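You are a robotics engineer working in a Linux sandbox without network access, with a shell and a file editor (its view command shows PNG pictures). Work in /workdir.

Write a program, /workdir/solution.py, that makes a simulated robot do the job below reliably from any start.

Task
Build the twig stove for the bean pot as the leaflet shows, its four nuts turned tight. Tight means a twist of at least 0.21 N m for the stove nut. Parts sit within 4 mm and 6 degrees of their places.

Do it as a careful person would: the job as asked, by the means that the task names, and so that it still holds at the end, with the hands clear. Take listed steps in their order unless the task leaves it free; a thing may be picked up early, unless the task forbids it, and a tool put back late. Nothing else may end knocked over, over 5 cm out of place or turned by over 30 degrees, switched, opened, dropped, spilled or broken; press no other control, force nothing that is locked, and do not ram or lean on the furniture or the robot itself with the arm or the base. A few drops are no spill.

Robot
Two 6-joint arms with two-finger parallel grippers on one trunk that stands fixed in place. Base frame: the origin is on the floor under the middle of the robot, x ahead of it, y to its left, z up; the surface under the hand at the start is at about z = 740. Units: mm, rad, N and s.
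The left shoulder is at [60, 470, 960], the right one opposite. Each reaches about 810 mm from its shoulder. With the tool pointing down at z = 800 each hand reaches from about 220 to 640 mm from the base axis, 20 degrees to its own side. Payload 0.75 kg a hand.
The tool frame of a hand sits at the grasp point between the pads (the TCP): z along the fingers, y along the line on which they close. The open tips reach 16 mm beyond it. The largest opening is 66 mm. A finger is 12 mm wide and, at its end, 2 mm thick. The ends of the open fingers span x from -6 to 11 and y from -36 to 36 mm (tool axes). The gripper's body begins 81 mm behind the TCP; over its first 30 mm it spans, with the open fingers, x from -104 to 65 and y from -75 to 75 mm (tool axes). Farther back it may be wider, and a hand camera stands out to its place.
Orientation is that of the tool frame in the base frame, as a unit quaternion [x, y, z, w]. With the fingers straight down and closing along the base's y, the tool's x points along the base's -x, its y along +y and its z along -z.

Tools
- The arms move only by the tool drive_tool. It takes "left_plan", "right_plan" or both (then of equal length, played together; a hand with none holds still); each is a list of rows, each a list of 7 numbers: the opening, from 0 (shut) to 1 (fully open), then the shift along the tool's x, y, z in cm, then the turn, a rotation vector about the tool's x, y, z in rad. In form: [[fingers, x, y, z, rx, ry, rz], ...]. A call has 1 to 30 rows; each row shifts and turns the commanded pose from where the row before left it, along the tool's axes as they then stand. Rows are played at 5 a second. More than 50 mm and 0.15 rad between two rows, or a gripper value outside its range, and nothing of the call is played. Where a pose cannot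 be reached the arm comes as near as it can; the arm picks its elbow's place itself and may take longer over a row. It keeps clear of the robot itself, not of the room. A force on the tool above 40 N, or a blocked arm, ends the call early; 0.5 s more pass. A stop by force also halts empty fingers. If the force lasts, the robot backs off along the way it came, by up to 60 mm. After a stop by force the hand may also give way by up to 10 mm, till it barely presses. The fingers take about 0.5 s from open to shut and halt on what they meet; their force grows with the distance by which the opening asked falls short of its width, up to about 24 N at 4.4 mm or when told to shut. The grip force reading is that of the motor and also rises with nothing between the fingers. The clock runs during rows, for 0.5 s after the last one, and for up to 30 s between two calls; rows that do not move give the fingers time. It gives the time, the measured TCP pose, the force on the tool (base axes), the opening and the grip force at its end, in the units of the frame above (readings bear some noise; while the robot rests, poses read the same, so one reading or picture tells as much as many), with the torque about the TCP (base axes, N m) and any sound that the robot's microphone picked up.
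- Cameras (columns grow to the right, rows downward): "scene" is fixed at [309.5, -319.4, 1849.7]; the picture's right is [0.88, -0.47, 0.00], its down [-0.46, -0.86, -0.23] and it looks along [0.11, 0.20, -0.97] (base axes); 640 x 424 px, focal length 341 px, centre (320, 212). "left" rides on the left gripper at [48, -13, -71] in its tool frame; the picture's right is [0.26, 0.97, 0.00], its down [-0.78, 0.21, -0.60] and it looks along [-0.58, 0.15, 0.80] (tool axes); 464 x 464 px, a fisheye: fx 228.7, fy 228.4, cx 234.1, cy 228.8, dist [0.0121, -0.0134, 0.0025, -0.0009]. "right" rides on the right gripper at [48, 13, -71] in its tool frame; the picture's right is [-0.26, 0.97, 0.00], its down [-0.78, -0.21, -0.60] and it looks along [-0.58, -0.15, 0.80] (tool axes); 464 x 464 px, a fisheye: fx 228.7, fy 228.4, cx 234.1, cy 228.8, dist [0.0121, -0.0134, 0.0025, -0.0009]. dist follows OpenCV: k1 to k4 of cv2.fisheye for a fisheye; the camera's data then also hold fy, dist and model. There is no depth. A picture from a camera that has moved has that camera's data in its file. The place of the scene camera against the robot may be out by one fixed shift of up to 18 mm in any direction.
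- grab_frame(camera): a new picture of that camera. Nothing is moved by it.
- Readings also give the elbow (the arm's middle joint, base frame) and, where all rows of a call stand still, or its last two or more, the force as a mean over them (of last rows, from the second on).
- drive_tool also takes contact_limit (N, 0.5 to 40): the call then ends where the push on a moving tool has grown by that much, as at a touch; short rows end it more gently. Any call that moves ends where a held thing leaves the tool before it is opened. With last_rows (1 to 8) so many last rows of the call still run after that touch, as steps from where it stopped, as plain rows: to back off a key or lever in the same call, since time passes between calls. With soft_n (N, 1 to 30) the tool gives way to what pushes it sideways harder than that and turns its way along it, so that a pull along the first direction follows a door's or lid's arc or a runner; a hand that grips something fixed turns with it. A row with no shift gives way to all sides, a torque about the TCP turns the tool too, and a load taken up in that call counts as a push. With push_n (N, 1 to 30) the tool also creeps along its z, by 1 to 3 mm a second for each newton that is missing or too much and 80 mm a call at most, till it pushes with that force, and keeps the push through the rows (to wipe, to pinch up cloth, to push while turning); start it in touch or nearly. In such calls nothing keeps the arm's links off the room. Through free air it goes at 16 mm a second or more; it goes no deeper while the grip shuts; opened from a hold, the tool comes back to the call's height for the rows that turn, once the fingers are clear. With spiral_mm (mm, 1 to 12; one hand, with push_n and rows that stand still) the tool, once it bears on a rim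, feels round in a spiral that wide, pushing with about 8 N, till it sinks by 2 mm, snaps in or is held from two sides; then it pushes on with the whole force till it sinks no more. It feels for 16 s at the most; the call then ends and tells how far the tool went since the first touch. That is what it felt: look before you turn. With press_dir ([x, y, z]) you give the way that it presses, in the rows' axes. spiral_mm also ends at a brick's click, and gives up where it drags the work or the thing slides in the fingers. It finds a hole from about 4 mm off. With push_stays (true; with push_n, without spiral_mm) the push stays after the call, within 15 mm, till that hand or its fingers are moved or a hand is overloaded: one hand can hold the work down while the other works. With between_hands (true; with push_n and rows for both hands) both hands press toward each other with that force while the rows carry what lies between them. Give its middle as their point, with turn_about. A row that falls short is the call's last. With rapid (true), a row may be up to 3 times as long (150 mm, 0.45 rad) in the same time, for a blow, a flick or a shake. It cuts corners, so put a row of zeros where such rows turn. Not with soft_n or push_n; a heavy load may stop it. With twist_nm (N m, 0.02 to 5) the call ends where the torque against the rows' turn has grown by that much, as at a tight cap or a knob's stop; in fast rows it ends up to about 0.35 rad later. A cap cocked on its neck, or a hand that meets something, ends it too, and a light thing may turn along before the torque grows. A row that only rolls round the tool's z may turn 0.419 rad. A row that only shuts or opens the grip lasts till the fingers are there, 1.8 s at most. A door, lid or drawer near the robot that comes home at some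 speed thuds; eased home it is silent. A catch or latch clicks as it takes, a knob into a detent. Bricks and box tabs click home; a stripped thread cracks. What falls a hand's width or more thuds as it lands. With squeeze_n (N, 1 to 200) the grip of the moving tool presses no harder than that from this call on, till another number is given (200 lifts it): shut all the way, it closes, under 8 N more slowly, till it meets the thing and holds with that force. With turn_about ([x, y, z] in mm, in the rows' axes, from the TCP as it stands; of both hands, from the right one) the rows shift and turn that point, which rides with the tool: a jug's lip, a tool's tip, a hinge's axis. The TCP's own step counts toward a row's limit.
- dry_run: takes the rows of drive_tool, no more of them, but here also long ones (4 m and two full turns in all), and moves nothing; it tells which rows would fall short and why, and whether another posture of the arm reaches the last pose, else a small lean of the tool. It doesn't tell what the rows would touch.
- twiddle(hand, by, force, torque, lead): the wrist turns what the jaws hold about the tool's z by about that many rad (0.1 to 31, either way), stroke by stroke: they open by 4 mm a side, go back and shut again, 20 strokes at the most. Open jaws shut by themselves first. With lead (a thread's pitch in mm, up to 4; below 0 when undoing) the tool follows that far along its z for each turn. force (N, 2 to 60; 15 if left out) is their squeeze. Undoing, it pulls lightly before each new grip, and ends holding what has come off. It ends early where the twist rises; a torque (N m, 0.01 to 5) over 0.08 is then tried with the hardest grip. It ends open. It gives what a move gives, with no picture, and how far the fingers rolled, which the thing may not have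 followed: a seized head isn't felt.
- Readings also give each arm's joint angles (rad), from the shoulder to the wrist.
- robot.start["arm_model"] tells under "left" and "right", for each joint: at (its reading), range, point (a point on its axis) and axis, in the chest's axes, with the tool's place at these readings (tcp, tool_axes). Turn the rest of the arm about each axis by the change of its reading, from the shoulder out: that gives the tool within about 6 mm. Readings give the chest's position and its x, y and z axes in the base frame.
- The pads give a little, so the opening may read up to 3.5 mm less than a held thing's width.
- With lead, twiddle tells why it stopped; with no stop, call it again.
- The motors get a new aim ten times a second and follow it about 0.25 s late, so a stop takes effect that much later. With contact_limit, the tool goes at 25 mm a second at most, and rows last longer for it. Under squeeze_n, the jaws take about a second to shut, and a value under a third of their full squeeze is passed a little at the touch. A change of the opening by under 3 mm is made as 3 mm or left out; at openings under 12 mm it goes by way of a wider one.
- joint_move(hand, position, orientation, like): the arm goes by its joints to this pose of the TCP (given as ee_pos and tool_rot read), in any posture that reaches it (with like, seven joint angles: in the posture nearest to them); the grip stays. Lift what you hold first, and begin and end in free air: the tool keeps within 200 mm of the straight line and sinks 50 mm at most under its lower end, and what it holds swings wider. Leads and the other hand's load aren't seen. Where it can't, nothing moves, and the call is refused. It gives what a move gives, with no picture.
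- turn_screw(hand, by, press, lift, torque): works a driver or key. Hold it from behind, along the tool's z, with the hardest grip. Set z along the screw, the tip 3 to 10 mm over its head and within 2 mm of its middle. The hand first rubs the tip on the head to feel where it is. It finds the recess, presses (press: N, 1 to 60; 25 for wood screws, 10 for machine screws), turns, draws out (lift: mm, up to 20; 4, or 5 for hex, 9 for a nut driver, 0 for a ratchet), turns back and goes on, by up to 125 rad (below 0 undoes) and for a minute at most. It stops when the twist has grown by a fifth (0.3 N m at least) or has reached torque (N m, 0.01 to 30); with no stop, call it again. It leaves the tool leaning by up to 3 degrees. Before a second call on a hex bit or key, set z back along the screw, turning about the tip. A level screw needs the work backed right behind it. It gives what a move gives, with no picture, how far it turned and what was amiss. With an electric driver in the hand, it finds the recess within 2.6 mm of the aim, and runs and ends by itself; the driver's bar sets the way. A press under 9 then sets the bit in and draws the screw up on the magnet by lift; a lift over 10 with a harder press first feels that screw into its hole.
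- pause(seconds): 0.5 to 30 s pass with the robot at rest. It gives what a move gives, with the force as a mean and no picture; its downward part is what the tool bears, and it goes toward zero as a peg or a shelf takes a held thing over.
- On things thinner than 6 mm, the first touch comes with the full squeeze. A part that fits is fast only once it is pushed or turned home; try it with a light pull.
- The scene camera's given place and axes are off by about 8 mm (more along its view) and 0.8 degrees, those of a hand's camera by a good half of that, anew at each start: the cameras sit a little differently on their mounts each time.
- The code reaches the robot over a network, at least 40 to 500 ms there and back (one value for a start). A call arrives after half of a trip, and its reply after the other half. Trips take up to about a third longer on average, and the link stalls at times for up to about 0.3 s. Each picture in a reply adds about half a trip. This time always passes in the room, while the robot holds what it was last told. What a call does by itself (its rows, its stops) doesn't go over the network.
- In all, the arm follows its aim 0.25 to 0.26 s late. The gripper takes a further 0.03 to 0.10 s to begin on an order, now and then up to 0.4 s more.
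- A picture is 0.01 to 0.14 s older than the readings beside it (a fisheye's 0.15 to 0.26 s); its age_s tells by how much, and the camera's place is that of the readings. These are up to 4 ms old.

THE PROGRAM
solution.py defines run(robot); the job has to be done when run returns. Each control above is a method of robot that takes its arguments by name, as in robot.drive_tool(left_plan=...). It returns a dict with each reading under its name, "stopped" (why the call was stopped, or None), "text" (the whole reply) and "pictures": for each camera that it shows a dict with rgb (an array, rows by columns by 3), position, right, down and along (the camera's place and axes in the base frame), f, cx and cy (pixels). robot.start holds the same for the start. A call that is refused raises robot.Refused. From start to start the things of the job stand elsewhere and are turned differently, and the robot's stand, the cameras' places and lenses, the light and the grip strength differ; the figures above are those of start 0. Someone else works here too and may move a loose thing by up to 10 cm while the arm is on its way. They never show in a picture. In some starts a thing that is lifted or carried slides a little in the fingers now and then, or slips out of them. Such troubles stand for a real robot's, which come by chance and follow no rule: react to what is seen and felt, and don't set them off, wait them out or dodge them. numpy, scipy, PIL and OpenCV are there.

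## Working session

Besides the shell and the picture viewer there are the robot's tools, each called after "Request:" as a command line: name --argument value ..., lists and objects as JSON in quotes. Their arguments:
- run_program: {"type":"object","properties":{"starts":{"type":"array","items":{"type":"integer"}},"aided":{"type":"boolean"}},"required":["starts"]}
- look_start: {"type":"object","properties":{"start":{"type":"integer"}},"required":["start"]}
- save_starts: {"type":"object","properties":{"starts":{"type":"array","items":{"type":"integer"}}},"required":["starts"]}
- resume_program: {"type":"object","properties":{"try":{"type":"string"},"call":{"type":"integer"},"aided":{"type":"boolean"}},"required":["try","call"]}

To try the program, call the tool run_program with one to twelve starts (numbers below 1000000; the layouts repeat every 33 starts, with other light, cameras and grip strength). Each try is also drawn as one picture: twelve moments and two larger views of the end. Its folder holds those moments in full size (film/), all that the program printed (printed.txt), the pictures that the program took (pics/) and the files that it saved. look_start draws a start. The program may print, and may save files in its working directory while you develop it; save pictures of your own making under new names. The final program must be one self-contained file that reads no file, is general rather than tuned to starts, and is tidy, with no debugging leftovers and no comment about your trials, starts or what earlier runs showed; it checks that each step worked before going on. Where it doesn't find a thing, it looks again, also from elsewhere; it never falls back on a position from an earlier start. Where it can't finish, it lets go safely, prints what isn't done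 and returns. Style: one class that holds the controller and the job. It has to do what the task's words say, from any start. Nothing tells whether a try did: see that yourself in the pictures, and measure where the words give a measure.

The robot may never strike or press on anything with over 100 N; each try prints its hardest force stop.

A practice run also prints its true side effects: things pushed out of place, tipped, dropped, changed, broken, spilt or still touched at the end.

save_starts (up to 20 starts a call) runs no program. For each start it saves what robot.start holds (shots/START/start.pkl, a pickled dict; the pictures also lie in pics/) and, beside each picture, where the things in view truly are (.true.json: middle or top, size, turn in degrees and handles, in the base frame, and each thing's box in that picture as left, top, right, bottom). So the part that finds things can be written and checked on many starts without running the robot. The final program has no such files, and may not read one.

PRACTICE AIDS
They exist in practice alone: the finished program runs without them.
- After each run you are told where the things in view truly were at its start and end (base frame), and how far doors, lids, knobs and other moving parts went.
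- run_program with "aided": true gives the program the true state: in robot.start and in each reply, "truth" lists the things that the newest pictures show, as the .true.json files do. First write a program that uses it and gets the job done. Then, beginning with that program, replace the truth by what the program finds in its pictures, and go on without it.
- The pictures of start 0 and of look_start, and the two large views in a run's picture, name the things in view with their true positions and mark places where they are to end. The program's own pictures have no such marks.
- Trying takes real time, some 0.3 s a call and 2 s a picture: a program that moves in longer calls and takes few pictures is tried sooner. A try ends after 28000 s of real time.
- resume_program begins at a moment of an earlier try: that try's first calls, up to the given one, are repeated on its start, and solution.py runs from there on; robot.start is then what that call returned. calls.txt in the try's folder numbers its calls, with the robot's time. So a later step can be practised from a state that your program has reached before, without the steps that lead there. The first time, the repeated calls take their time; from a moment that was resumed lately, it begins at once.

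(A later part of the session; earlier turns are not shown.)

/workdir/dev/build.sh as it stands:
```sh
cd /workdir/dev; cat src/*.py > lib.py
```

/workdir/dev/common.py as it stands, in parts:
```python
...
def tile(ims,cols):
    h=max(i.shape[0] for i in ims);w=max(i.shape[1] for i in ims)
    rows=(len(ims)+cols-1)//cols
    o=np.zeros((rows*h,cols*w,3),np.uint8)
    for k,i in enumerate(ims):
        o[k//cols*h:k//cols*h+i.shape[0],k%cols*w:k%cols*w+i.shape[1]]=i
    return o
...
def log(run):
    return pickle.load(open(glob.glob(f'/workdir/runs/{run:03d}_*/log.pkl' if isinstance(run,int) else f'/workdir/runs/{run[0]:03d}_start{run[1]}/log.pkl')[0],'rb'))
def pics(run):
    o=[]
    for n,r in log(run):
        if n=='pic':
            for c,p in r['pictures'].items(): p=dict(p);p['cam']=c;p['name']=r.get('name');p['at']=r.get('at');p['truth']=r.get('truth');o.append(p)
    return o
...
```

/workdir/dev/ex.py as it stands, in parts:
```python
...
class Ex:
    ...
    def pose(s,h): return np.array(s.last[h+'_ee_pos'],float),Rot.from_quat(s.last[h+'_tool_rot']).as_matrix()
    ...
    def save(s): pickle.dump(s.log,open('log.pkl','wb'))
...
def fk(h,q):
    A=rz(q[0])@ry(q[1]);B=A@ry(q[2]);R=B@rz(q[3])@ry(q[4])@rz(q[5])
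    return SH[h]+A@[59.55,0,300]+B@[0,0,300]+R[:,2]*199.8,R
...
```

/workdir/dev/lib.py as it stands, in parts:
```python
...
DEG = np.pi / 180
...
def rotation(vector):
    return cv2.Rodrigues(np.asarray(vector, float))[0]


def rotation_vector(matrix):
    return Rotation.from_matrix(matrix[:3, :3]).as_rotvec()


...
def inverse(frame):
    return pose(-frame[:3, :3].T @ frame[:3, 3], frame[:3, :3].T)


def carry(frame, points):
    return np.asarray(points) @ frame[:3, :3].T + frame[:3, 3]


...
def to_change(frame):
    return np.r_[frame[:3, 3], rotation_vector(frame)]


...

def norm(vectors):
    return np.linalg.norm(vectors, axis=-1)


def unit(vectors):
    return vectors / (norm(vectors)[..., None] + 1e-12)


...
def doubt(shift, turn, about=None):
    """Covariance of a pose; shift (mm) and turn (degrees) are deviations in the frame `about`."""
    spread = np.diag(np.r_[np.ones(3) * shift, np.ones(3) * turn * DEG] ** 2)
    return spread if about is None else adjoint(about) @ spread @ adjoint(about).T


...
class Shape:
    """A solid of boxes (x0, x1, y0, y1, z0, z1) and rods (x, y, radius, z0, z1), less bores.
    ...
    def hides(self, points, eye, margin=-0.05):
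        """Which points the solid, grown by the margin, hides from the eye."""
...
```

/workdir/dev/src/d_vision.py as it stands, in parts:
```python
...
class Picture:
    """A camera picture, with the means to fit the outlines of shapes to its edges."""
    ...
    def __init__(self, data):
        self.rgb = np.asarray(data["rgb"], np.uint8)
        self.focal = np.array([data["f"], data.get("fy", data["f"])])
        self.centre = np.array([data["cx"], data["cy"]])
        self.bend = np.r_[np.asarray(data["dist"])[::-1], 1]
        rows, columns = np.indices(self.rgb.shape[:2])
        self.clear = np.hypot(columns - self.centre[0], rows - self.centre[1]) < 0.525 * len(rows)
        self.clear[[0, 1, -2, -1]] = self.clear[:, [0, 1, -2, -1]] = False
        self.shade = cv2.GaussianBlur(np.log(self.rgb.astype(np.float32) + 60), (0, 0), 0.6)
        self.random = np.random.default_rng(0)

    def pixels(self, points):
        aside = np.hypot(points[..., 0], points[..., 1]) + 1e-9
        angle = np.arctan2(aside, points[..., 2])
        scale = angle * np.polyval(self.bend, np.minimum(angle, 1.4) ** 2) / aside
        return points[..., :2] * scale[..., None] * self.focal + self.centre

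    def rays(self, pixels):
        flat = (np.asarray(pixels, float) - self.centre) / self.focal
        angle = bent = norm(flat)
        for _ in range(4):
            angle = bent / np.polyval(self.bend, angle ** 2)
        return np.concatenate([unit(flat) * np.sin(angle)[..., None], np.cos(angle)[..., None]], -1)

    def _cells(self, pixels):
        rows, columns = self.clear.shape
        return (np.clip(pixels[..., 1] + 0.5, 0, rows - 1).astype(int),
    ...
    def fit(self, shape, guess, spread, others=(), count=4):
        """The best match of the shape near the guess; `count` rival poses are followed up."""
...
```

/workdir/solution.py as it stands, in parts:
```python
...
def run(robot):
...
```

View /workdir/view/a.png

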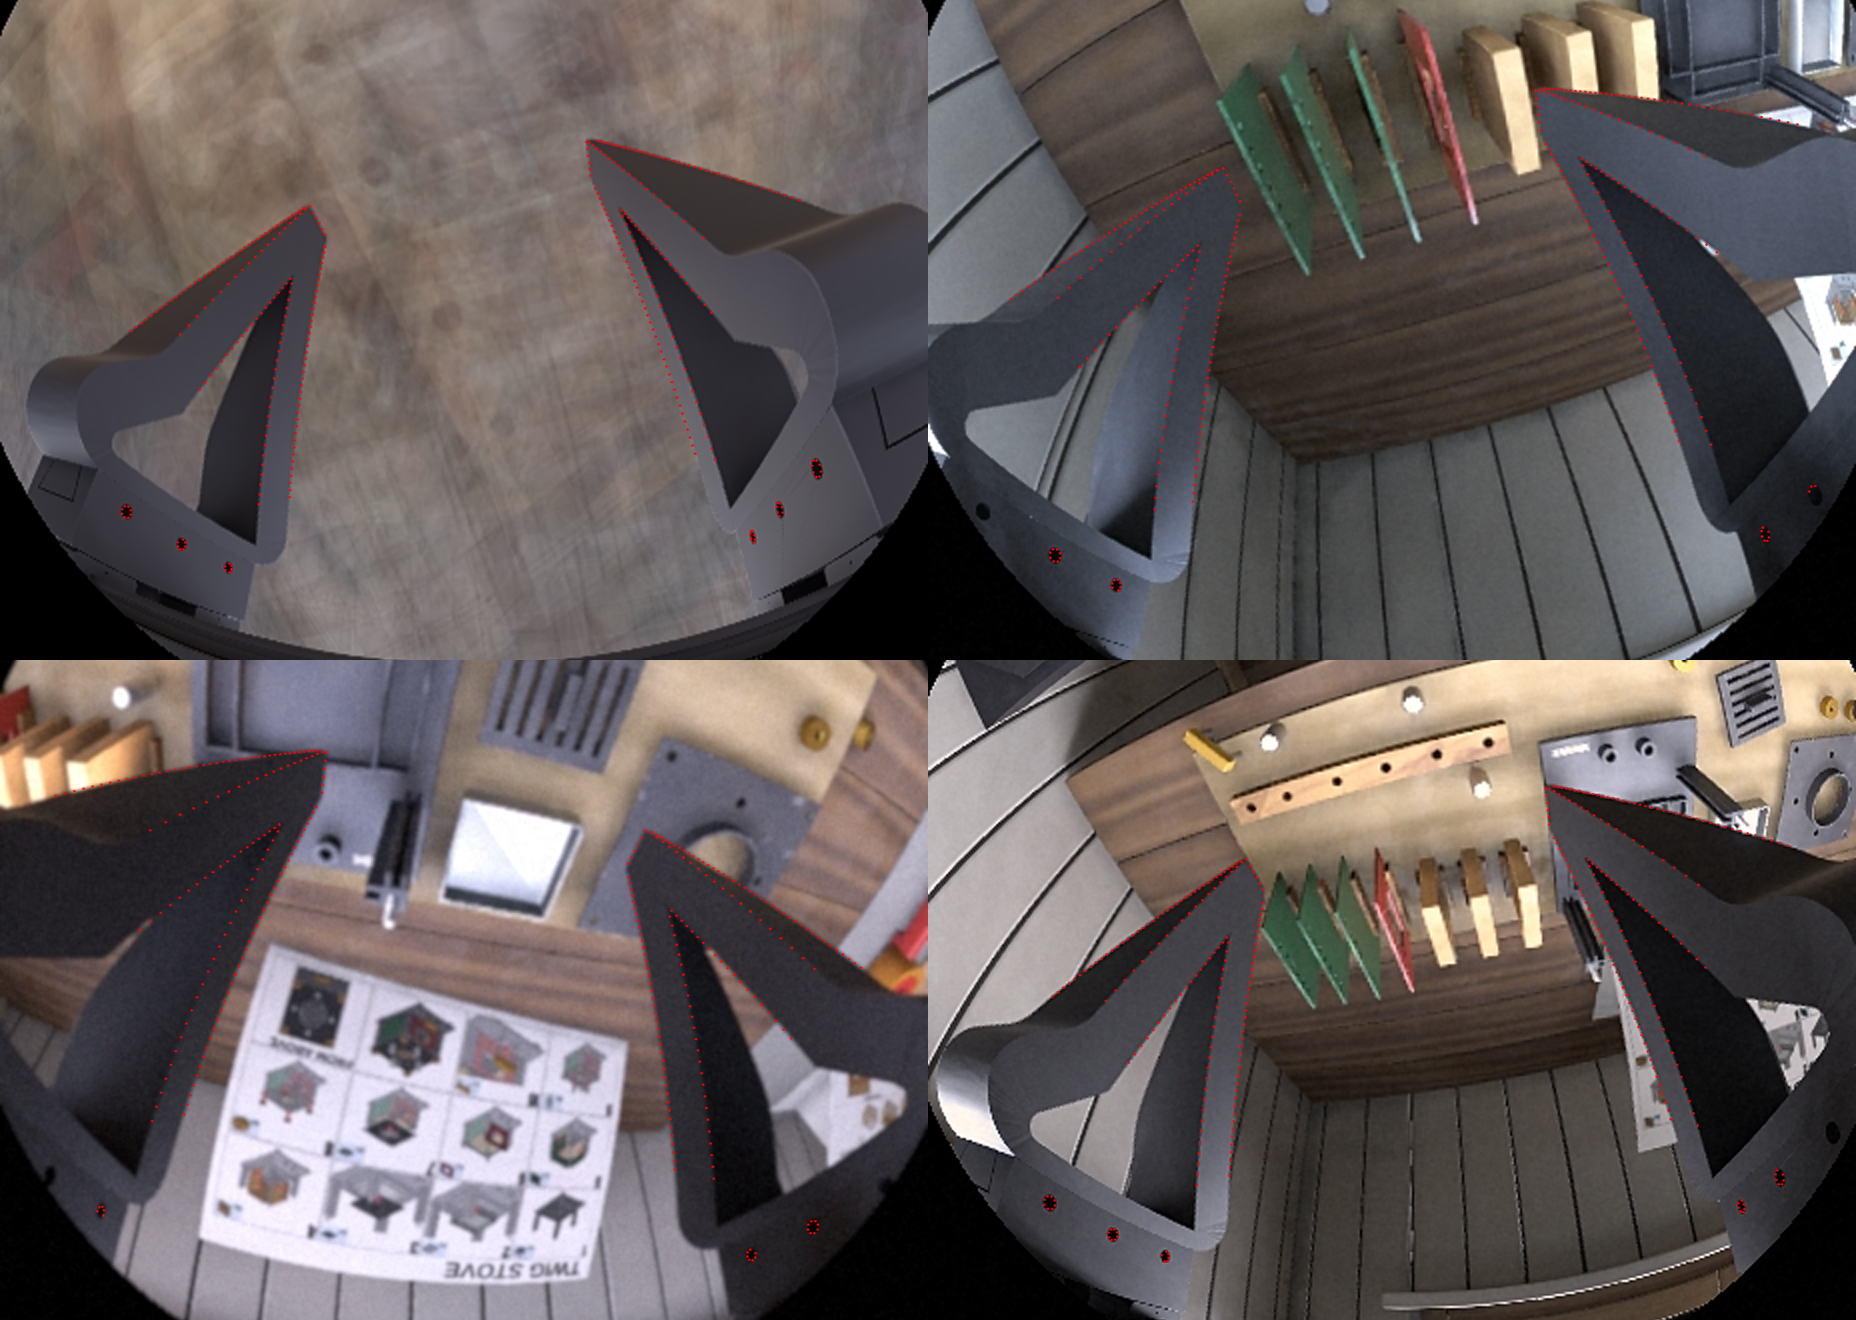

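```bash
cd /workdir/dev; cat > src/c_parts.py <<'E'
# ------------------------------------------------------------------------------------- parts

def mirrored(boxes):
    """The boxes and their mirror images to the left and right."""
    return [(x0, x1, side * y0, side * y1, z0, z1) for x0, x1, y0, y1, z0, z1 in boxes for side in SIDES]


def all_round(boxes):
    """The boxes and their copies on the other three sides of a square."""
    result = list(boxes)
    for _ in range(3):
        boxes = [(-y0, -y1, x0, x1, z0, z1) for x0, x1, y0, y1, z0, z1 in boxes]
        result += boxes
    return result


SIDES = (-1, 1)
TABLE, BOARD_TOP = 740.0, 752.0
STUDS = [(75 * x, 75 * y) for x in SIDES for y in SIDES]
REST_HOLES = [(61, 0), (0, 61), (-61, 0), (0, -61)]
VENTS = [((14.5 * index, 1.5 * side, 89), Y, 2.7) for index in range(-3, 4) for side in SIDES]

BASE = Shape(
    [(-134.3, 87, -87.2, 87.2, 10.5, 20.1), (69.5, 72, -47, 47, 20, 30.2)]
    + mirrored([(-47, 47, 69.5, 72, 20, 30.2), (46, 72, 44.4, 47, 20, 30.2),
                (44.4, 47, 46, 72, 20, 30.2), (-47, -44.4, 46, 72, 20, 30.2)])
    + all_round([(46, 48.5, -48.5, 48.5, 20, 30.2), (68.2, 82, 68.2, 82, 20, 120)]
                + mirrored([(60.5, 75, 69.5, 72.6, 20, 119), (60.5, 75, 77.5, 80.5, 20, 119)])),
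    [(x, y, 3, 120, 139) for x, y in STUDS] + [(-113.2, 21 * side, 9, 20, 33.8) for side in SIDES],
    [(-113.2, 21 * side, 4.5, 20.1, 33.8) for side in SIDES])
PAN = Shape([(-44, 44, -44, 44, 0, 2)] + all_round([(42, 44, -44, 44, 0, 22)]))
GRATE = Shape([(-44, 44, 13.33 * index - 4, 13.33 * index + 4, 8, 13.2) for index in range(-3, 4)]
              + [(33 * side, 44 * side, -44, 44, 8, 13.2) for side in SIDES] + [(-17.7, 17.7, -3.6, 3.6, 13, 29)])
BRICK = Shape([(-43, 43, -9, 9, 0, 86)])
WALL = Shape([(-67, 67, -1.5, 1.5, 0, 99)], rings=VENTS)
FRONT = Shape([(-67, 67, -1.5, 1.5, 0, 31), (-67, 67, -1.5, 1.5, 79.3, 99)]
              + [(34 * side, 67 * side, -1.5, 1.5, 0, 99) for side in SIDES], rings=VENTS)
TOP = Shape([(-87, 87, -87, 87, 0, 3)], [(0, 0, 42.1, 3, 19)],
            [(0, 0, 39, 0, 19)] + [(x, y, 4.5, 0, 3) for x, y in STUDS] + [(x, y, 4.8, 0, 3) for x, y in REST_HOLES])
NUT = Shape(rods=[(0, 0, 13, 0, 14)], bores=[(0, 0, 3, 0, 14)], step=1)
REST = Shape(rods=[(0, 0, 4, 0, 13), (0, 0, 9.5, 13, 45)], step=1)
BAR = Shape([(-29, 29, -6, 6, 24, 36)], [(21 * side, 0, 3.8, 0, 24) for side in SIDES], step=1)


E
cat > src/e_arm.py <<'E'
# -------------------------------------------------------------------------------------- arms

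class Hand:
    """The gripper at a given opening, in the tool frame."""

    EDGES = [((8.52, 0.97, 19.14), (19.09, 24.47, -34.31), 40), ((-0.9, 0.02, 17.08), (-24.04, 6.25, -48.32), 40),
             ((9.31, 0.04, 16.88), (-0.9, 0.02, 17.08), 8), ((9.31, 0.04, 16.88), (19.18, 6.14, -37.4), 20),
             ((2.65, 1.92, -0.66), (-15.69, 6.91, -52.02), 25), ((2.65, 1.92, -0.66), (10.57, 5.89, -40.8), 20)]
    SCREWS = [(12.45, 8.07, -61.2), (0.57, 7.9, -61.22), (-11.19, 7.68, -61.25)]
    TIP = np.array([(9.3, 0, 17), (9.3, 2, 17), (-1, 0, 17), (-1, 2, 17)])
    KNEE = np.array([(19.5, 6, -38), (19.5, 25.5, -37), (-21, 5.5, -38), (-21, 25.5, -37)])
    ROOT = np.array([(x, y, z) for x in (-26, 19.5) for y in (6.5, 26.5) for z in (-50, -80)])
    BULGE = np.array([(18 + 11 * np.cos(angle), y, -48.5 + 11 * np.sin(angle))
                      for angle in np.linspace(-2, 2, 11) for y in (6.3, 26.5)])

    def __init__(self, opening):
        self.opening = opening

    def both(self, points):
        return [(points + Y * self.opening / 2) * [1, side, 1] for side in SIDES]

    def outline(self, eye):
        """The edges of the fingers that show to the hand's own camera."""
        points, runs = [], []
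        for start, end, count in self.EDGES:
            points.append(start + np.linspace(0.04, 0.9, count)[:, None] * np.subtract(end, start))
            runs.append(np.tile(np.subtract(end, start) / count, (count, 1)))
        outward = np.array([rotation(Y * index * np.pi / 4)[0] for index in range(8)])
        for screw in self.SCREWS:
            points.append(screw + 0.9 * outward)
            runs.append(np.cross(Y, outward))
        runs = np.vstack(runs)
        return np.vstack(self.both(np.vstack(points))), np.vstack([runs * [1, side, 1] for side in SIDES])

    def pieces(self):
        """Corners of convex pieces that cover the fingers."""
        pieces = (np.vstack([self.TIP, self.KNEE]), np.vstack([self.KNEE, self.ROOT]), self.BULGE)
        return [finger for piece in pieces for finger in self.both(piece)]

    def balls(self):
        """Balls (x, y, z, radius) that cover the fingers, the gripper's body and the wrist."""
        balls = []
        for share in (0, 0.07, 0.15, 0.25, 0.38, 0.54, 0.74, 1):
            corners = self.TIP + share * (self.KNEE - self.TIP)
            radius = (corners[1, 1] - corners[0, 1]) / 2
            row = np.linspace(corners[:2].mean(0) - 0.7 * radius * X, corners[2:].mean(0) + 0.7 * radius * X, 3)
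            balls += [(*centre, radius) for centre in np.vstack(self.both(row - Z))]
        balls += [(*centre, 16) for centre in np.vstack(self.both(np.array([(-14, 16, -58), (16, 16, -54)])))]
        balls += [(x, y, -96, 18) for x in (-16, 16) for y in np.linspace(-62, 62, 7)]
        balls += [(52, y, -78, 17) for y in (-14, 14)] + [(30, 0, -96, 22)]
        balls += [(x, y, z, 24) for x, z in ((-50, -115), (-84, -106), (-90, -130)) for y in (-8, 8)]
        balls += [(0, y, z, 38) for y in (-22, 22) for z in (-125, -165, -200)]
        return np.array(balls)


class Arm:
    """One arm: its geometry, what has been learnt of its errors, and its latest readings.

    The six joints are waist, shoulder, elbow, forearm roll, wrist pitch and wrist roll.
    """

    UPPER, CRANK, FORE, HAND = 305.85, 0.19595, 300.0, 199.8
    LOW = np.array([-2.4, -1.6, 0.36, -2.9, 0.3, -2.95])
    HIGH = np.array([2.4, 1.19, 2.8, 2.9, 2.16, 2.95])
    MOUNT = pose((48.3, 12.9, -70.6), Rotation.from_matrix(
        [[-0.25668, -0.77553, -0.57677], [0.9665, -0.20576, -0.15345], [0.00033, -0.59684, 0.80236]]).as_matrix())
    ERROR_SPREAD = np.array([0.02, 0.03, 0.03, 0.04, 0.04, 0.08, 0.015, 0.015, 0.015, 0.015])

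    def __init__(self, side):
        self.side = side
        self.sign = 1 if side == "right" else -1
        self.signs = np.array([self.sign, 1, 1, self.sign, 1, self.sign])
        self.shoulder = np.array([60, -470 * self.sign, 960.0])
        self.mount = np.diag([1, self.sign, 1, 1]) @ self.MOUNT @ np.diag([self.sign, 1, 1, 1])
        self.errors = np.zeros(10)
        self.joints = self.command = np.zeros(6)
        self.way, self.lead = np.zeros(6), np.zeros(6)
        self.width = self.opening = 66.0
        self.force = np.zeros(3)
        self.load = self.hold = None

    def links(self, joints):
        """The frames of the six joints and of the tool, by the drawings."""
        frame, frames = pose(self.shoulder), []
        reaches = (0, 0, self.UPPER, self.FORE, 0, 0)
        for axis, reach, angle in zip((Z, Y, Y, Z, Y, Z), reaches, joints + self.CRANK * np.array([0, 1, -1, 0, 0, 0])):
            frame = frame @ pose(Z * reach, rotation(axis * angle))
            frames.append(frame)
        return frames + [frame @ pose(Z * self.HAND)]

    def jacobian(self, joints, point=(0, 0, 0)):
        """How a point of the tool shifts, and the tool turns, with each joint."""
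        *frames, tool = self.links(joints)
        axes = np.array([frame[:3, column] for frame, column in zip(frames, (2, 1, 1, 2, 1, 2))])
        return np.hstack([np.cross(axes, carry(tool, point) - np.array(frames)[:, :3, 3]), axes]).T

    def burden(self, joints):
        """Roughly how hard the arm's weight turns each joint, in parts of the most that it can."""
        _, shoulder, elbow, roll, pitch, _ = joints.T
        level, steep = np.sin(shoulder + elbow), np.cos(shoulder + elbow)
        on_elbow = level + 0.3 * (steep * np.sin(pitch) * np.cos(roll) + level * np.cos(pitch))
        return np.array([0 * level, 0.8 * np.sin(shoulder + self.CRANK) + 0.5 * on_elbow, on_elbow,
                         -level * np.sin(pitch) * np.sin(roll),
                         level * np.cos(pitch) * np.cos(roll) + steep * np.sin(pitch), 0 * level]).T

    def bend(self, joints):
        """By how much the joints truly stand beyond their readings."""
        return self.errors[:6] + np.r_[0, self.errors[6:], 0] * self.burden(joints)

    def tool_at(self, joints):
        return self.links(joints + self.bend(joints))[-1]

    @property
    def tool(self):
        return self.tool_at(self.joints)

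    def solve(self, tools):
        """The joint readings for one or more true poses of the tool; the elbow is straight if they are too far."""
        wrist = tools[..., :3, 3] - self.HAND * tools[..., :3, 2] - self.shoulder
        cosine = np.clip((norm(wrist) ** 2 - self.UPPER ** 2 - self.FORE ** 2) / (2 * self.UPPER * self.FORE), -1, 1)
        waist, elbow = np.arctan2(wrist[..., 1], wrist[..., 0]), np.arccos(cosine)
        shoulder = (np.arctan2(norm(wrist[..., :2]), wrist[..., 2])
                    - np.arctan2(self.FORE * np.sin(elbow), self.UPPER + self.FORE * cosine))
        rest = Rotation.from_euler("zy", -np.stack([waist, shoulder + elbow], -1)).as_matrix() @ tools[..., :3, :3]
        true = np.stack([waist, shoulder - self.CRANK, elbow + self.CRANK, np.arctan2(rest[..., 1, 2], rest[..., 0, 2]),
                         np.arccos(np.clip(rest[..., 2, 2], -1, 1)), np.arctan2(rest[..., 2, 1], -rest[..., 2, 0])], -1)
        return true - self.bend(true - self.bend(true))

    def leeway(self, joints):
        """How far the joints are from the nearest of their limits."""
        return np.minimum(joints - self.LOW, self.HIGH - joints).min(-1)

    def sag(self, joints):
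        return -np.array([0, 0.02, 0.007, 0.005, 0.005, 0]) * self.burden(joints)

    def slack(self, joints):
        """How far each joint's command has to run ahead to overcome its friction."""
        return (np.array([2.5, 5, 4, 3, 4, 1.5]) + np.array([0, 10, 4, 2, 2, 0]) * np.abs(self.burden(joints))) / 1000

    def read(self, reply):
        """Takes in the readings; the tool's position is read more finely than the joints."""
        joints = np.delete(reply[f"{self.side}_joint angles"], 2) * self.signs
        miss = reply[f"{self.side}_ee_pos"] - self.links(joints)[-1][:3, 3]
        joints = joints + np.linalg.pinv(self.jacobian(joints)[:3]) @ miss
        moved = np.abs(joints - self.joints) > 0.0015
        most = 1.5 * self.slack(joints) + np.abs(self.sag(joints))
        self.way = np.where(moved, np.sign(joints - self.joints), self.way)
        self.lead = np.where(moved, np.clip(self.command - joints - self.sag(joints), -most, most), self.lead)
        self.joints, self.width = joints, reply[f"{self.side}_width"]
        self.force = np.array(reply[f"{self.side}_ft_force"])

    def commands(self, path):
        """The commands that take the joints along the path against their sag and friction."""
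        lead, last, result = self.command - self.joints - self.sag(self.joints), self.joints, []
        for joints in path:
            way = np.sign(joints - last) * (np.abs(joints - last) > 0.0007)
            needed = self.lead + 0.85 * (way * self.slack(joints) - self.way * self.slack(self.joints))
            lead = np.where(way * needed > way * lead, needed, lead)
            last = np.where(way, joints, last)
            result.append(joints + self.sag(joints) + lead)
        return result


E
cat > src/g_robot.py <<'E'
# --------------------------------------------------------------------------------- the robot

DOWN = np.diag([-1.0, 1, -1])


class Setback(Exception):
    """A step did not work out and has to be tried afresh."""


class StoveBuilder:
    """The robot's controller and the job."""

    def __init__(self, robot):
        self.robot = robot
        self.left, self.right = self.arms = Arm("left"), Arm("right")
        self.read(robot.start)

    # ---- moving

    def read(self, reply):
        for arm in self.arms:
            arm.read(reply)
        return reply

    def swing(self, arm, joints):
        """Moves by the joints, after which the arm's command is known exactly."""
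        arm.command = joints + arm.sag(joints)
        tool = arm.links(arm.command)[-1]
        self.read(self.robot.joint_move(
            hand=arm.side, position=tool[:3, 3].tolist(), orientation=Rotation.from_matrix(tool[:3, :3]).as_quat().tolist(),
            like=np.insert(arm.command * arm.signs, 2, 0).tolist()))

    def play(self, plans, rest=0, **options):
        """Plays a list of joint commands for each arm, then `rest` rows that stand still."""
        plans = {arm: list(commands) + [commands[-1]] * rest for arm, commands in plans.items()}
        for first in range(0, max(map(len, plans.values())), 30):
            rows = {}
            for arm, commands in plans.items():
                tools = [arm.links(command)[-1] for command in [arm.command] + commands[first:first + 30]]
                rows[f"{arm.side}_plan"] = [
                    [float(arm.opening / 66), *(to_change(inverse(before) @ after) / [10, 10, 10, 1, 1, 1]).tolist()]
                    for before, after in zip(tools, tools[1:])]
            reply = self.robot.drive_tool(**rows, **options)
            for arm, commands in plans.items():
                arm.command = commands[first:first + 30][-1]
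            self.read(reply)
            if reply["stopped"] or "out of reach" in reply["text"]:
                for arm in plans:
                    arm.command = arm.joints
                raise Setback(reply["stopped"] or "a pose was out of reach")
        return reply

    @staticmethod
    def pace(arm, corners, stride):
        """Joint readings along a path with these corners, up to `stride` mm apart, with gentle ends."""
        fine = np.vstack([np.linspace(a, b, 8, endpoint=False) for a, b in zip(corners, corners[1:])] + [corners[-1]])
        tools = np.array([arm.links(joints)[-1] for joints in fine])
        shifts = norm(np.diff(tools[:, :3, 3], axis=0))
        turns = norm(np.diff(tools[:, :3, :3], axis=0).reshape(-1, 9)) / 2 ** 0.5
        lengths = np.r_[0, np.cumsum(np.max([shifts, 350 * turns, 200 * np.abs(np.diff(fine, axis=0)).max(1)], 0) + 1e-9)]
        count = int(np.ceil(lengths[-1] / stride))
        steps = np.r_[0.3, 0.7, np.ones(count - 1), 0.7, 0.3] if count > 1 else np.ones(1)
        marks = np.cumsum(steps) / steps.sum() * lengths[-1]
        return np.array([np.interp(marks, lengths, column) for column in fine.T]).T

    def slide(self, arm, goal, stride=12, rest=0, **options):
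        """Moves the tool along a straight line."""
        corners = arm.solve(between(arm.tool, goal, np.linspace(0, 1, 6)))
        if (arm.leeway(corners[1:]) < -0.08).any():
            raise Setback("a straight move would leave the arm's reach")
        return self.play({arm: arm.commands(self.pace(arm, corners, stride))}, rest, **options)

    def settle(self, arm, goal, point=(0, 0, 0), within=(0.5, 0.5, 1.5), tries=6):
        """Corrects the tool's pose till the given point of it is close to its goal."""
        for _ in range(tries):
            miss = carry(goal, point) - carry(arm.tool, point)
            twist = rotation_vector(goal @ inverse(arm.tool))
            self.note('settle', miss, twist / DEG) #DEV
            if norm(miss / within) < 1 and norm(twist) < 1.2 * DEG:
                break
            if norm(miss) > 6 or norm(twist) > 2 * DEG:
                self.slide(arm, goal)
                continue
            weights = np.array([1, 1, 0.6, 80, 80, 80])
            slope = arm.jacobian(arm.joints, point) * weights[:, None]
            reluctance = np.diag([20, 70, 30, 20, 20, 10]) ** 2
            change = np.linalg.solve(slope.T @ slope + reluctance, slope.T @ (np.r_[miss, twist] * weights))
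            self.play({arm: arm.commands([arm.joints + change])})

    def set_fingers(self, arm, opening, **options):
        arm.opening = opening
        return self.play({arm: [arm.command]}, **options)

    # ---- seeing

    def look(self, arm):
        """A new picture from the arm's camera, with its fingers masked."""
        picture = Picture(self.robot.grab_frame(camera=arm.side)["pictures"][arm.side])
        picture.arm, picture.joints = arm, arm.joints
        for piece in Hand(arm.width).pieces():
            picture.cover(carry(inverse(arm.mount), piece))
        self.keep(picture) #DEV
        return picture

    def find_mount(self, arm):
        """Learns where the camera sits from how it shows the open fingers."""
        picture = Picture(self.robot.start["pictures"][arm.side])
        match = picture.fit(Hand(arm.width), inverse(arm.mount), doubt(4.5, 0.3, arm.mount), count=8)
        arm.mount = inverse(match.frame)

E
python3 - <<'E'
import re
p='/workdir/dev/src/a_head.py';s=open(p).read()
s=s.replace('''def norm(vectors):''','''def between(start, end, shares):
    """Poses on the straight way from one pose to another."""
    twist = rotation_vector(end @ inverse(start))
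    return np.array([pose(start[:3, 3] + share * (end - start)[:3, 3], rotation(share * twist) @ start[:3, :3])
                     for share in shares])


def norm(vectors):''')
open(p,'w').write(s)
p='/workdir/dev/src/d_vision.py';s=open(p).read()
s=s.replace('''        self.random = np.random.default_rng(0)
''','''        self.random = np.random.default_rng(0)
        self.arm = self.joints = None

    @property
    def frame(self):
        return self.arm.tool_at(self.joints) @ self.arm.mount

    def cover(self, corners):
        """Masks what a convex piece with these corners hides."""
        depth = unit(corners.mean(0))
        flat = corners / (corners @ depth)[:, None]
        rim = flat[cv2.convexHull(np.float32(np.cross(flat, depth)[:, :2]), returnPoints=False)[:, 0]]
        rim = np.linspace(rim, np.roll(rim, -1, 0), 6, endpoint=False, axis=1).reshape(-1, 3)
        border = [np.round(self.pixels(rim)).astype(np.int32)]
        hidden = cv2.fillPoly(np.zeros(self.clear.shape, np.uint8), border, 1)
        self.clear &= cv2.polylines(hidden, border, True, 1, 5) == 0
''')
open(p,'w').write(s)
E
cat > dv.py <<'E'
"""development wrapper: logging, checkpoints"""
import os
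os.environ['OPENBLAS_NUM_THREADS']='1'
import pickle,time,sys,traceback
import numpy as np
np.set_printoptions(precision=2,suppress=True,linewidth=200)
from lib import *
class Tap:
    def __init__(s,robot): s._r=robot;s.start=robot.start;s.Refused=robot.Refused;s.n=0;s.last=robot.start;s.truth=robot.start.get('truth');s.f=open('replies.pkl','wb');s.data=None
    def __getattr__(s,k):
        def call(**kw):
            s.n+=1;r=getattr(s._r,k)(**kw)
            if 'left_ee_pos' in r: s.last=r
            if r.get('truth'): s.truth=r['truth']
            if k=='grab_frame': s.data=list(r['pictures'].values())[0]
            pickle.dump((s.n,k,kw,{a:b for a,b in r.items() if a!='pictures'}),s.f);s.f.flush()
            return r
        return call
def extra(r):
    return ' / '.join(l for l in r['text'].split('\n') if not l.startswith(('time:','chest','left_','right_')) and 'joints allow' not in l)
class Dev(StoveBuilder):
    def __init__(s,robot):
        s._log=open('log.txt','w');s._np=0;os.makedirs('looks',exist_ok=True);s._mv=open('moves.pkl','wb')
        super().__init__(Tap(robot))
    def note(s,*a):
        print('[%d %.0f]'%(s.robot.n,s.robot.last['time']),*[round(float(x),2) if isinstance(x,(float,np.floating)) else x for x in a],file=s._log,flush=True)
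    def say(s,*a): s.note(*a);print('[%d]'%s.robot.n,*[round(float(x),2) if isinstance(x,(float,np.floating)) else x for x in a])
    def keep(s,p):
        p.n=s.robot.n
        pickle.dump(dict(data=s.robot.data,side=p.arm.side,joints=p.joints,width=p.arm.width,errors=p.arm.errors,mount=p.arm.mount,truth=s.robot.truth),open('looks/%04d.pkl'%s.robot.n,'wb'))
    def read(s,r):
        super().read(r)
        pickle.dump((s.robot.n,[(a.command,a.joints,a.way,a.width,a.force) for a in s.arms]),s._mv);s._mv.flush()
        if s.robot.n and extra(r): s.note('TEXT',extra(r))
        return r
    def checkpoint(s,name):
        pickle.dump({k:v for k,v in s.__dict__.items() if k[0]!='_' and k!='robot'},open('ck_%d.pkl'%s.robot.n,'wb'));s.note('CHECKPOINT',name)
    def restore(s,path):
        s.__dict__.update(pickle.load(open('/workdir/runs/'+path,'rb')));s.robot.n=int(path.split('_')[-1][:-4]);s.read(s.robot.start)
E
cat > an.py <<'E'
"""offline analysis of Dev runs"""
from mv import *
def rdir(run): return glob.glob(f'/workdir/runs/{run:03d}_*' if isinstance(run,int) else f'/workdir/runs/{run[0]:03d}_start{run[1]}')[0]
def lookn(run): return [int(f[-8:-4]) for f in sorted(glob.glob(rdir(run)+'/looks/*.pkl'))]
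def look(run,n,arms=None):
    d=pickle.load(open(rdir(run)+'/looks/%04d.pkl'%n,'rb'));p=Picture(d['data']);a=Arm(d['side']);a.errors=d['errors'];a.mount=d['mount'];a.joints=d['joints'];a.width=d['width']
    if arms: b=arms[d['side']=='right'];a.errors=b.errors;a.mount=b.mount
    p.arm=a;p.joints=d['joints'];p.n=n;p.truth=d['truth']
    for piece in Hand(d['width']).pieces(): p.cover(carry(inverse(a.mount),piece))
    return p
def stream(path):
    f=open(path,'rb');o=[]
    try:
        while 1: o.append(pickle.load(f))
    except Exception: return o
def ck(run,n=None):
    fs=sorted(glob.glob(rdir(run)+'/ck_*.pkl'),key=lambda f:int(f.split('_')[-1][:-4]))
    return pickle.load(open(fs[-1] if n is None else fs[0] if n==0 else rdir(run)+'/ck_%d.pkl'%n,'rb'))
def lab(im,t):
    im=np.ascontiguousarray(im).copy();cv2.putText(im,str(t),(4,18),0,.6,(255,255,0),2);return im
E
sh build.sh; python3 - <<'E'
import sys;sys.path.insert(0,'/workdir/dev')
from an import *
import ex
a=Arm('right');q=np.array([.3,.2,1.2,.4,1.1,-.5]);a.errors=np.random.randn(10)*.02
print(a.links(q)[-1][:3,3],ex.fk('right',q)[0],(a.solve(a.tool_at(q))-q)*1000,a.solve(np.array([a.tool_at(q)]*2)).shape)
pic=Picture(start(6)['pictures']['right']);m=pic.fit(Hand(66),inverse(a.mount),doubt(4.5,.3,a.mount),count=8);print(m.share,inverse(m.frame)[:3,3]-a.mount[:3,3],np.sqrt(np.diag(np.linalg.inv(m.information))))
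ims=[]
for p in pics((7,6))[13:19]:
    pic=Picture(p)
    for piece in Hand(p['at']['right_width']).pieces(): pic.cover(carry(m.frame,piece))
    im=pic.rgb.copy();im[~pic.clear,0]=160;ims.append(im)
save('a.png',tile(ims,3))
E
```

```text
[ 546.58 -246.9  1146.96] [ 546.59 -246.9  1146.96] [ 0.   -0.02 -0.    0.    0.    0.  ] (2, 6)
0.8899528329762652 [ 6.07  6.08 -2.03] [0.05 0.05 0.07 0.   0.   0.  ]
```

View /workdir/view/a.png

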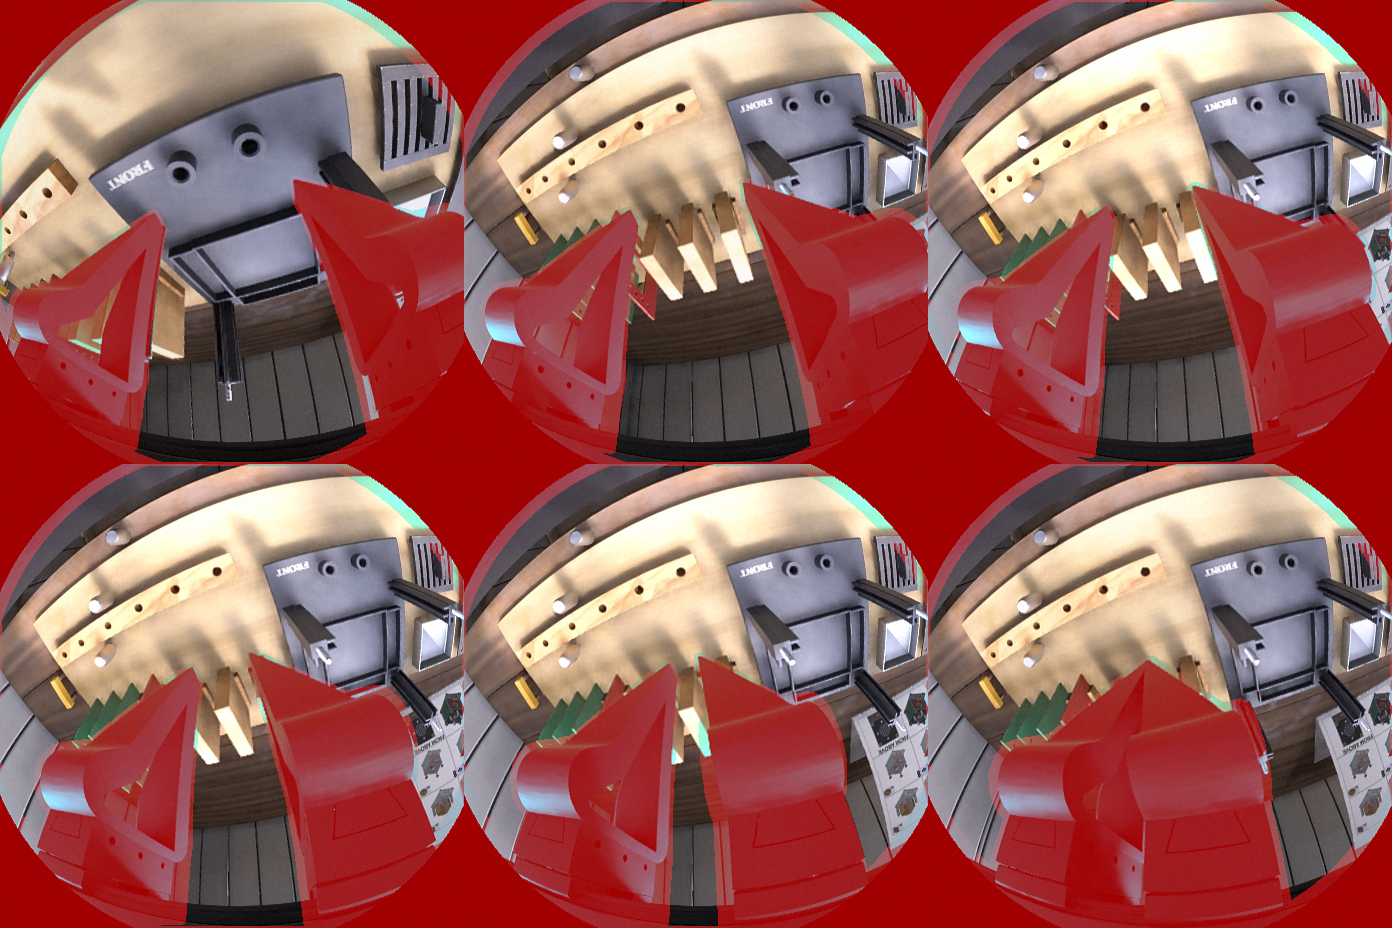

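```bash
cd /workdir/dev; cat > t0.py <<'E'
from dv import *
TOUR=[(360,-130,1020,20,0),(320,-30,980,-10,0),(440,-70,1000,110,20),(450,-230,980,80,5),(300,-230,960,35,0),(600,-280,980,115,25),(500,-450,990,80,0),(320,-430,990,10,0)]
def tourpose(arm,x,y,z,yaw,tilt):
    p=np.array([x,y*arm.sign,z]);out=unit((p-arm.shoulder)*[1,1,0])
    return pose(p,rotation(np.cross(out,Z)*tilt*DEG)@rotation(Z*yaw*DEG*arm.sign)@DOWN)
def tour(b):
    for a in b.arms: b.find_mount(a)
    for a in b.arms[::-1]: b.swing(a,a.solve(tourpose(a,300,-420,1060,10,0)))
    P=[]
    for a in b.arms:
        for v in TOUR:
            b.play({a:a.commands(b.pace(a,[a.joints,a.solve(tourpose(a,*v))],40))},1);P.append(b.look(a))
    return P
if __name__=='__main__':
    a=Arm('right')
    for v in TOUR: print(a.solve(tourpose(a,*v)))
E
python3 t0.py; cat > ../solution.py <<'E'
import sys
sys.path.insert(0,'/workdir/dev')
from t0 import *
def run(robot):
    b=Dev(robot);tour(b)
E
```

```text
[0.85 0.33 1.26 0.   1.55 0.5 ]
[ 1.04  0.57  1.01 -0.    1.57  1.21]
[ 0.81  0.45  1.18  0.    1.17 -1.11]
[ 0.55  0.3   1.44 -0.    1.31 -0.84]
[ 0.79 -0.01  1.92  0.    1.23  0.17]
[ 0.34  0.48  1.22 -0.    1.01 -1.67]
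[ 0.05  0.29  1.41  0.    1.44 -1.35]
[ 0.15 -0.29  2.11  0.    1.32 -0.02]
```

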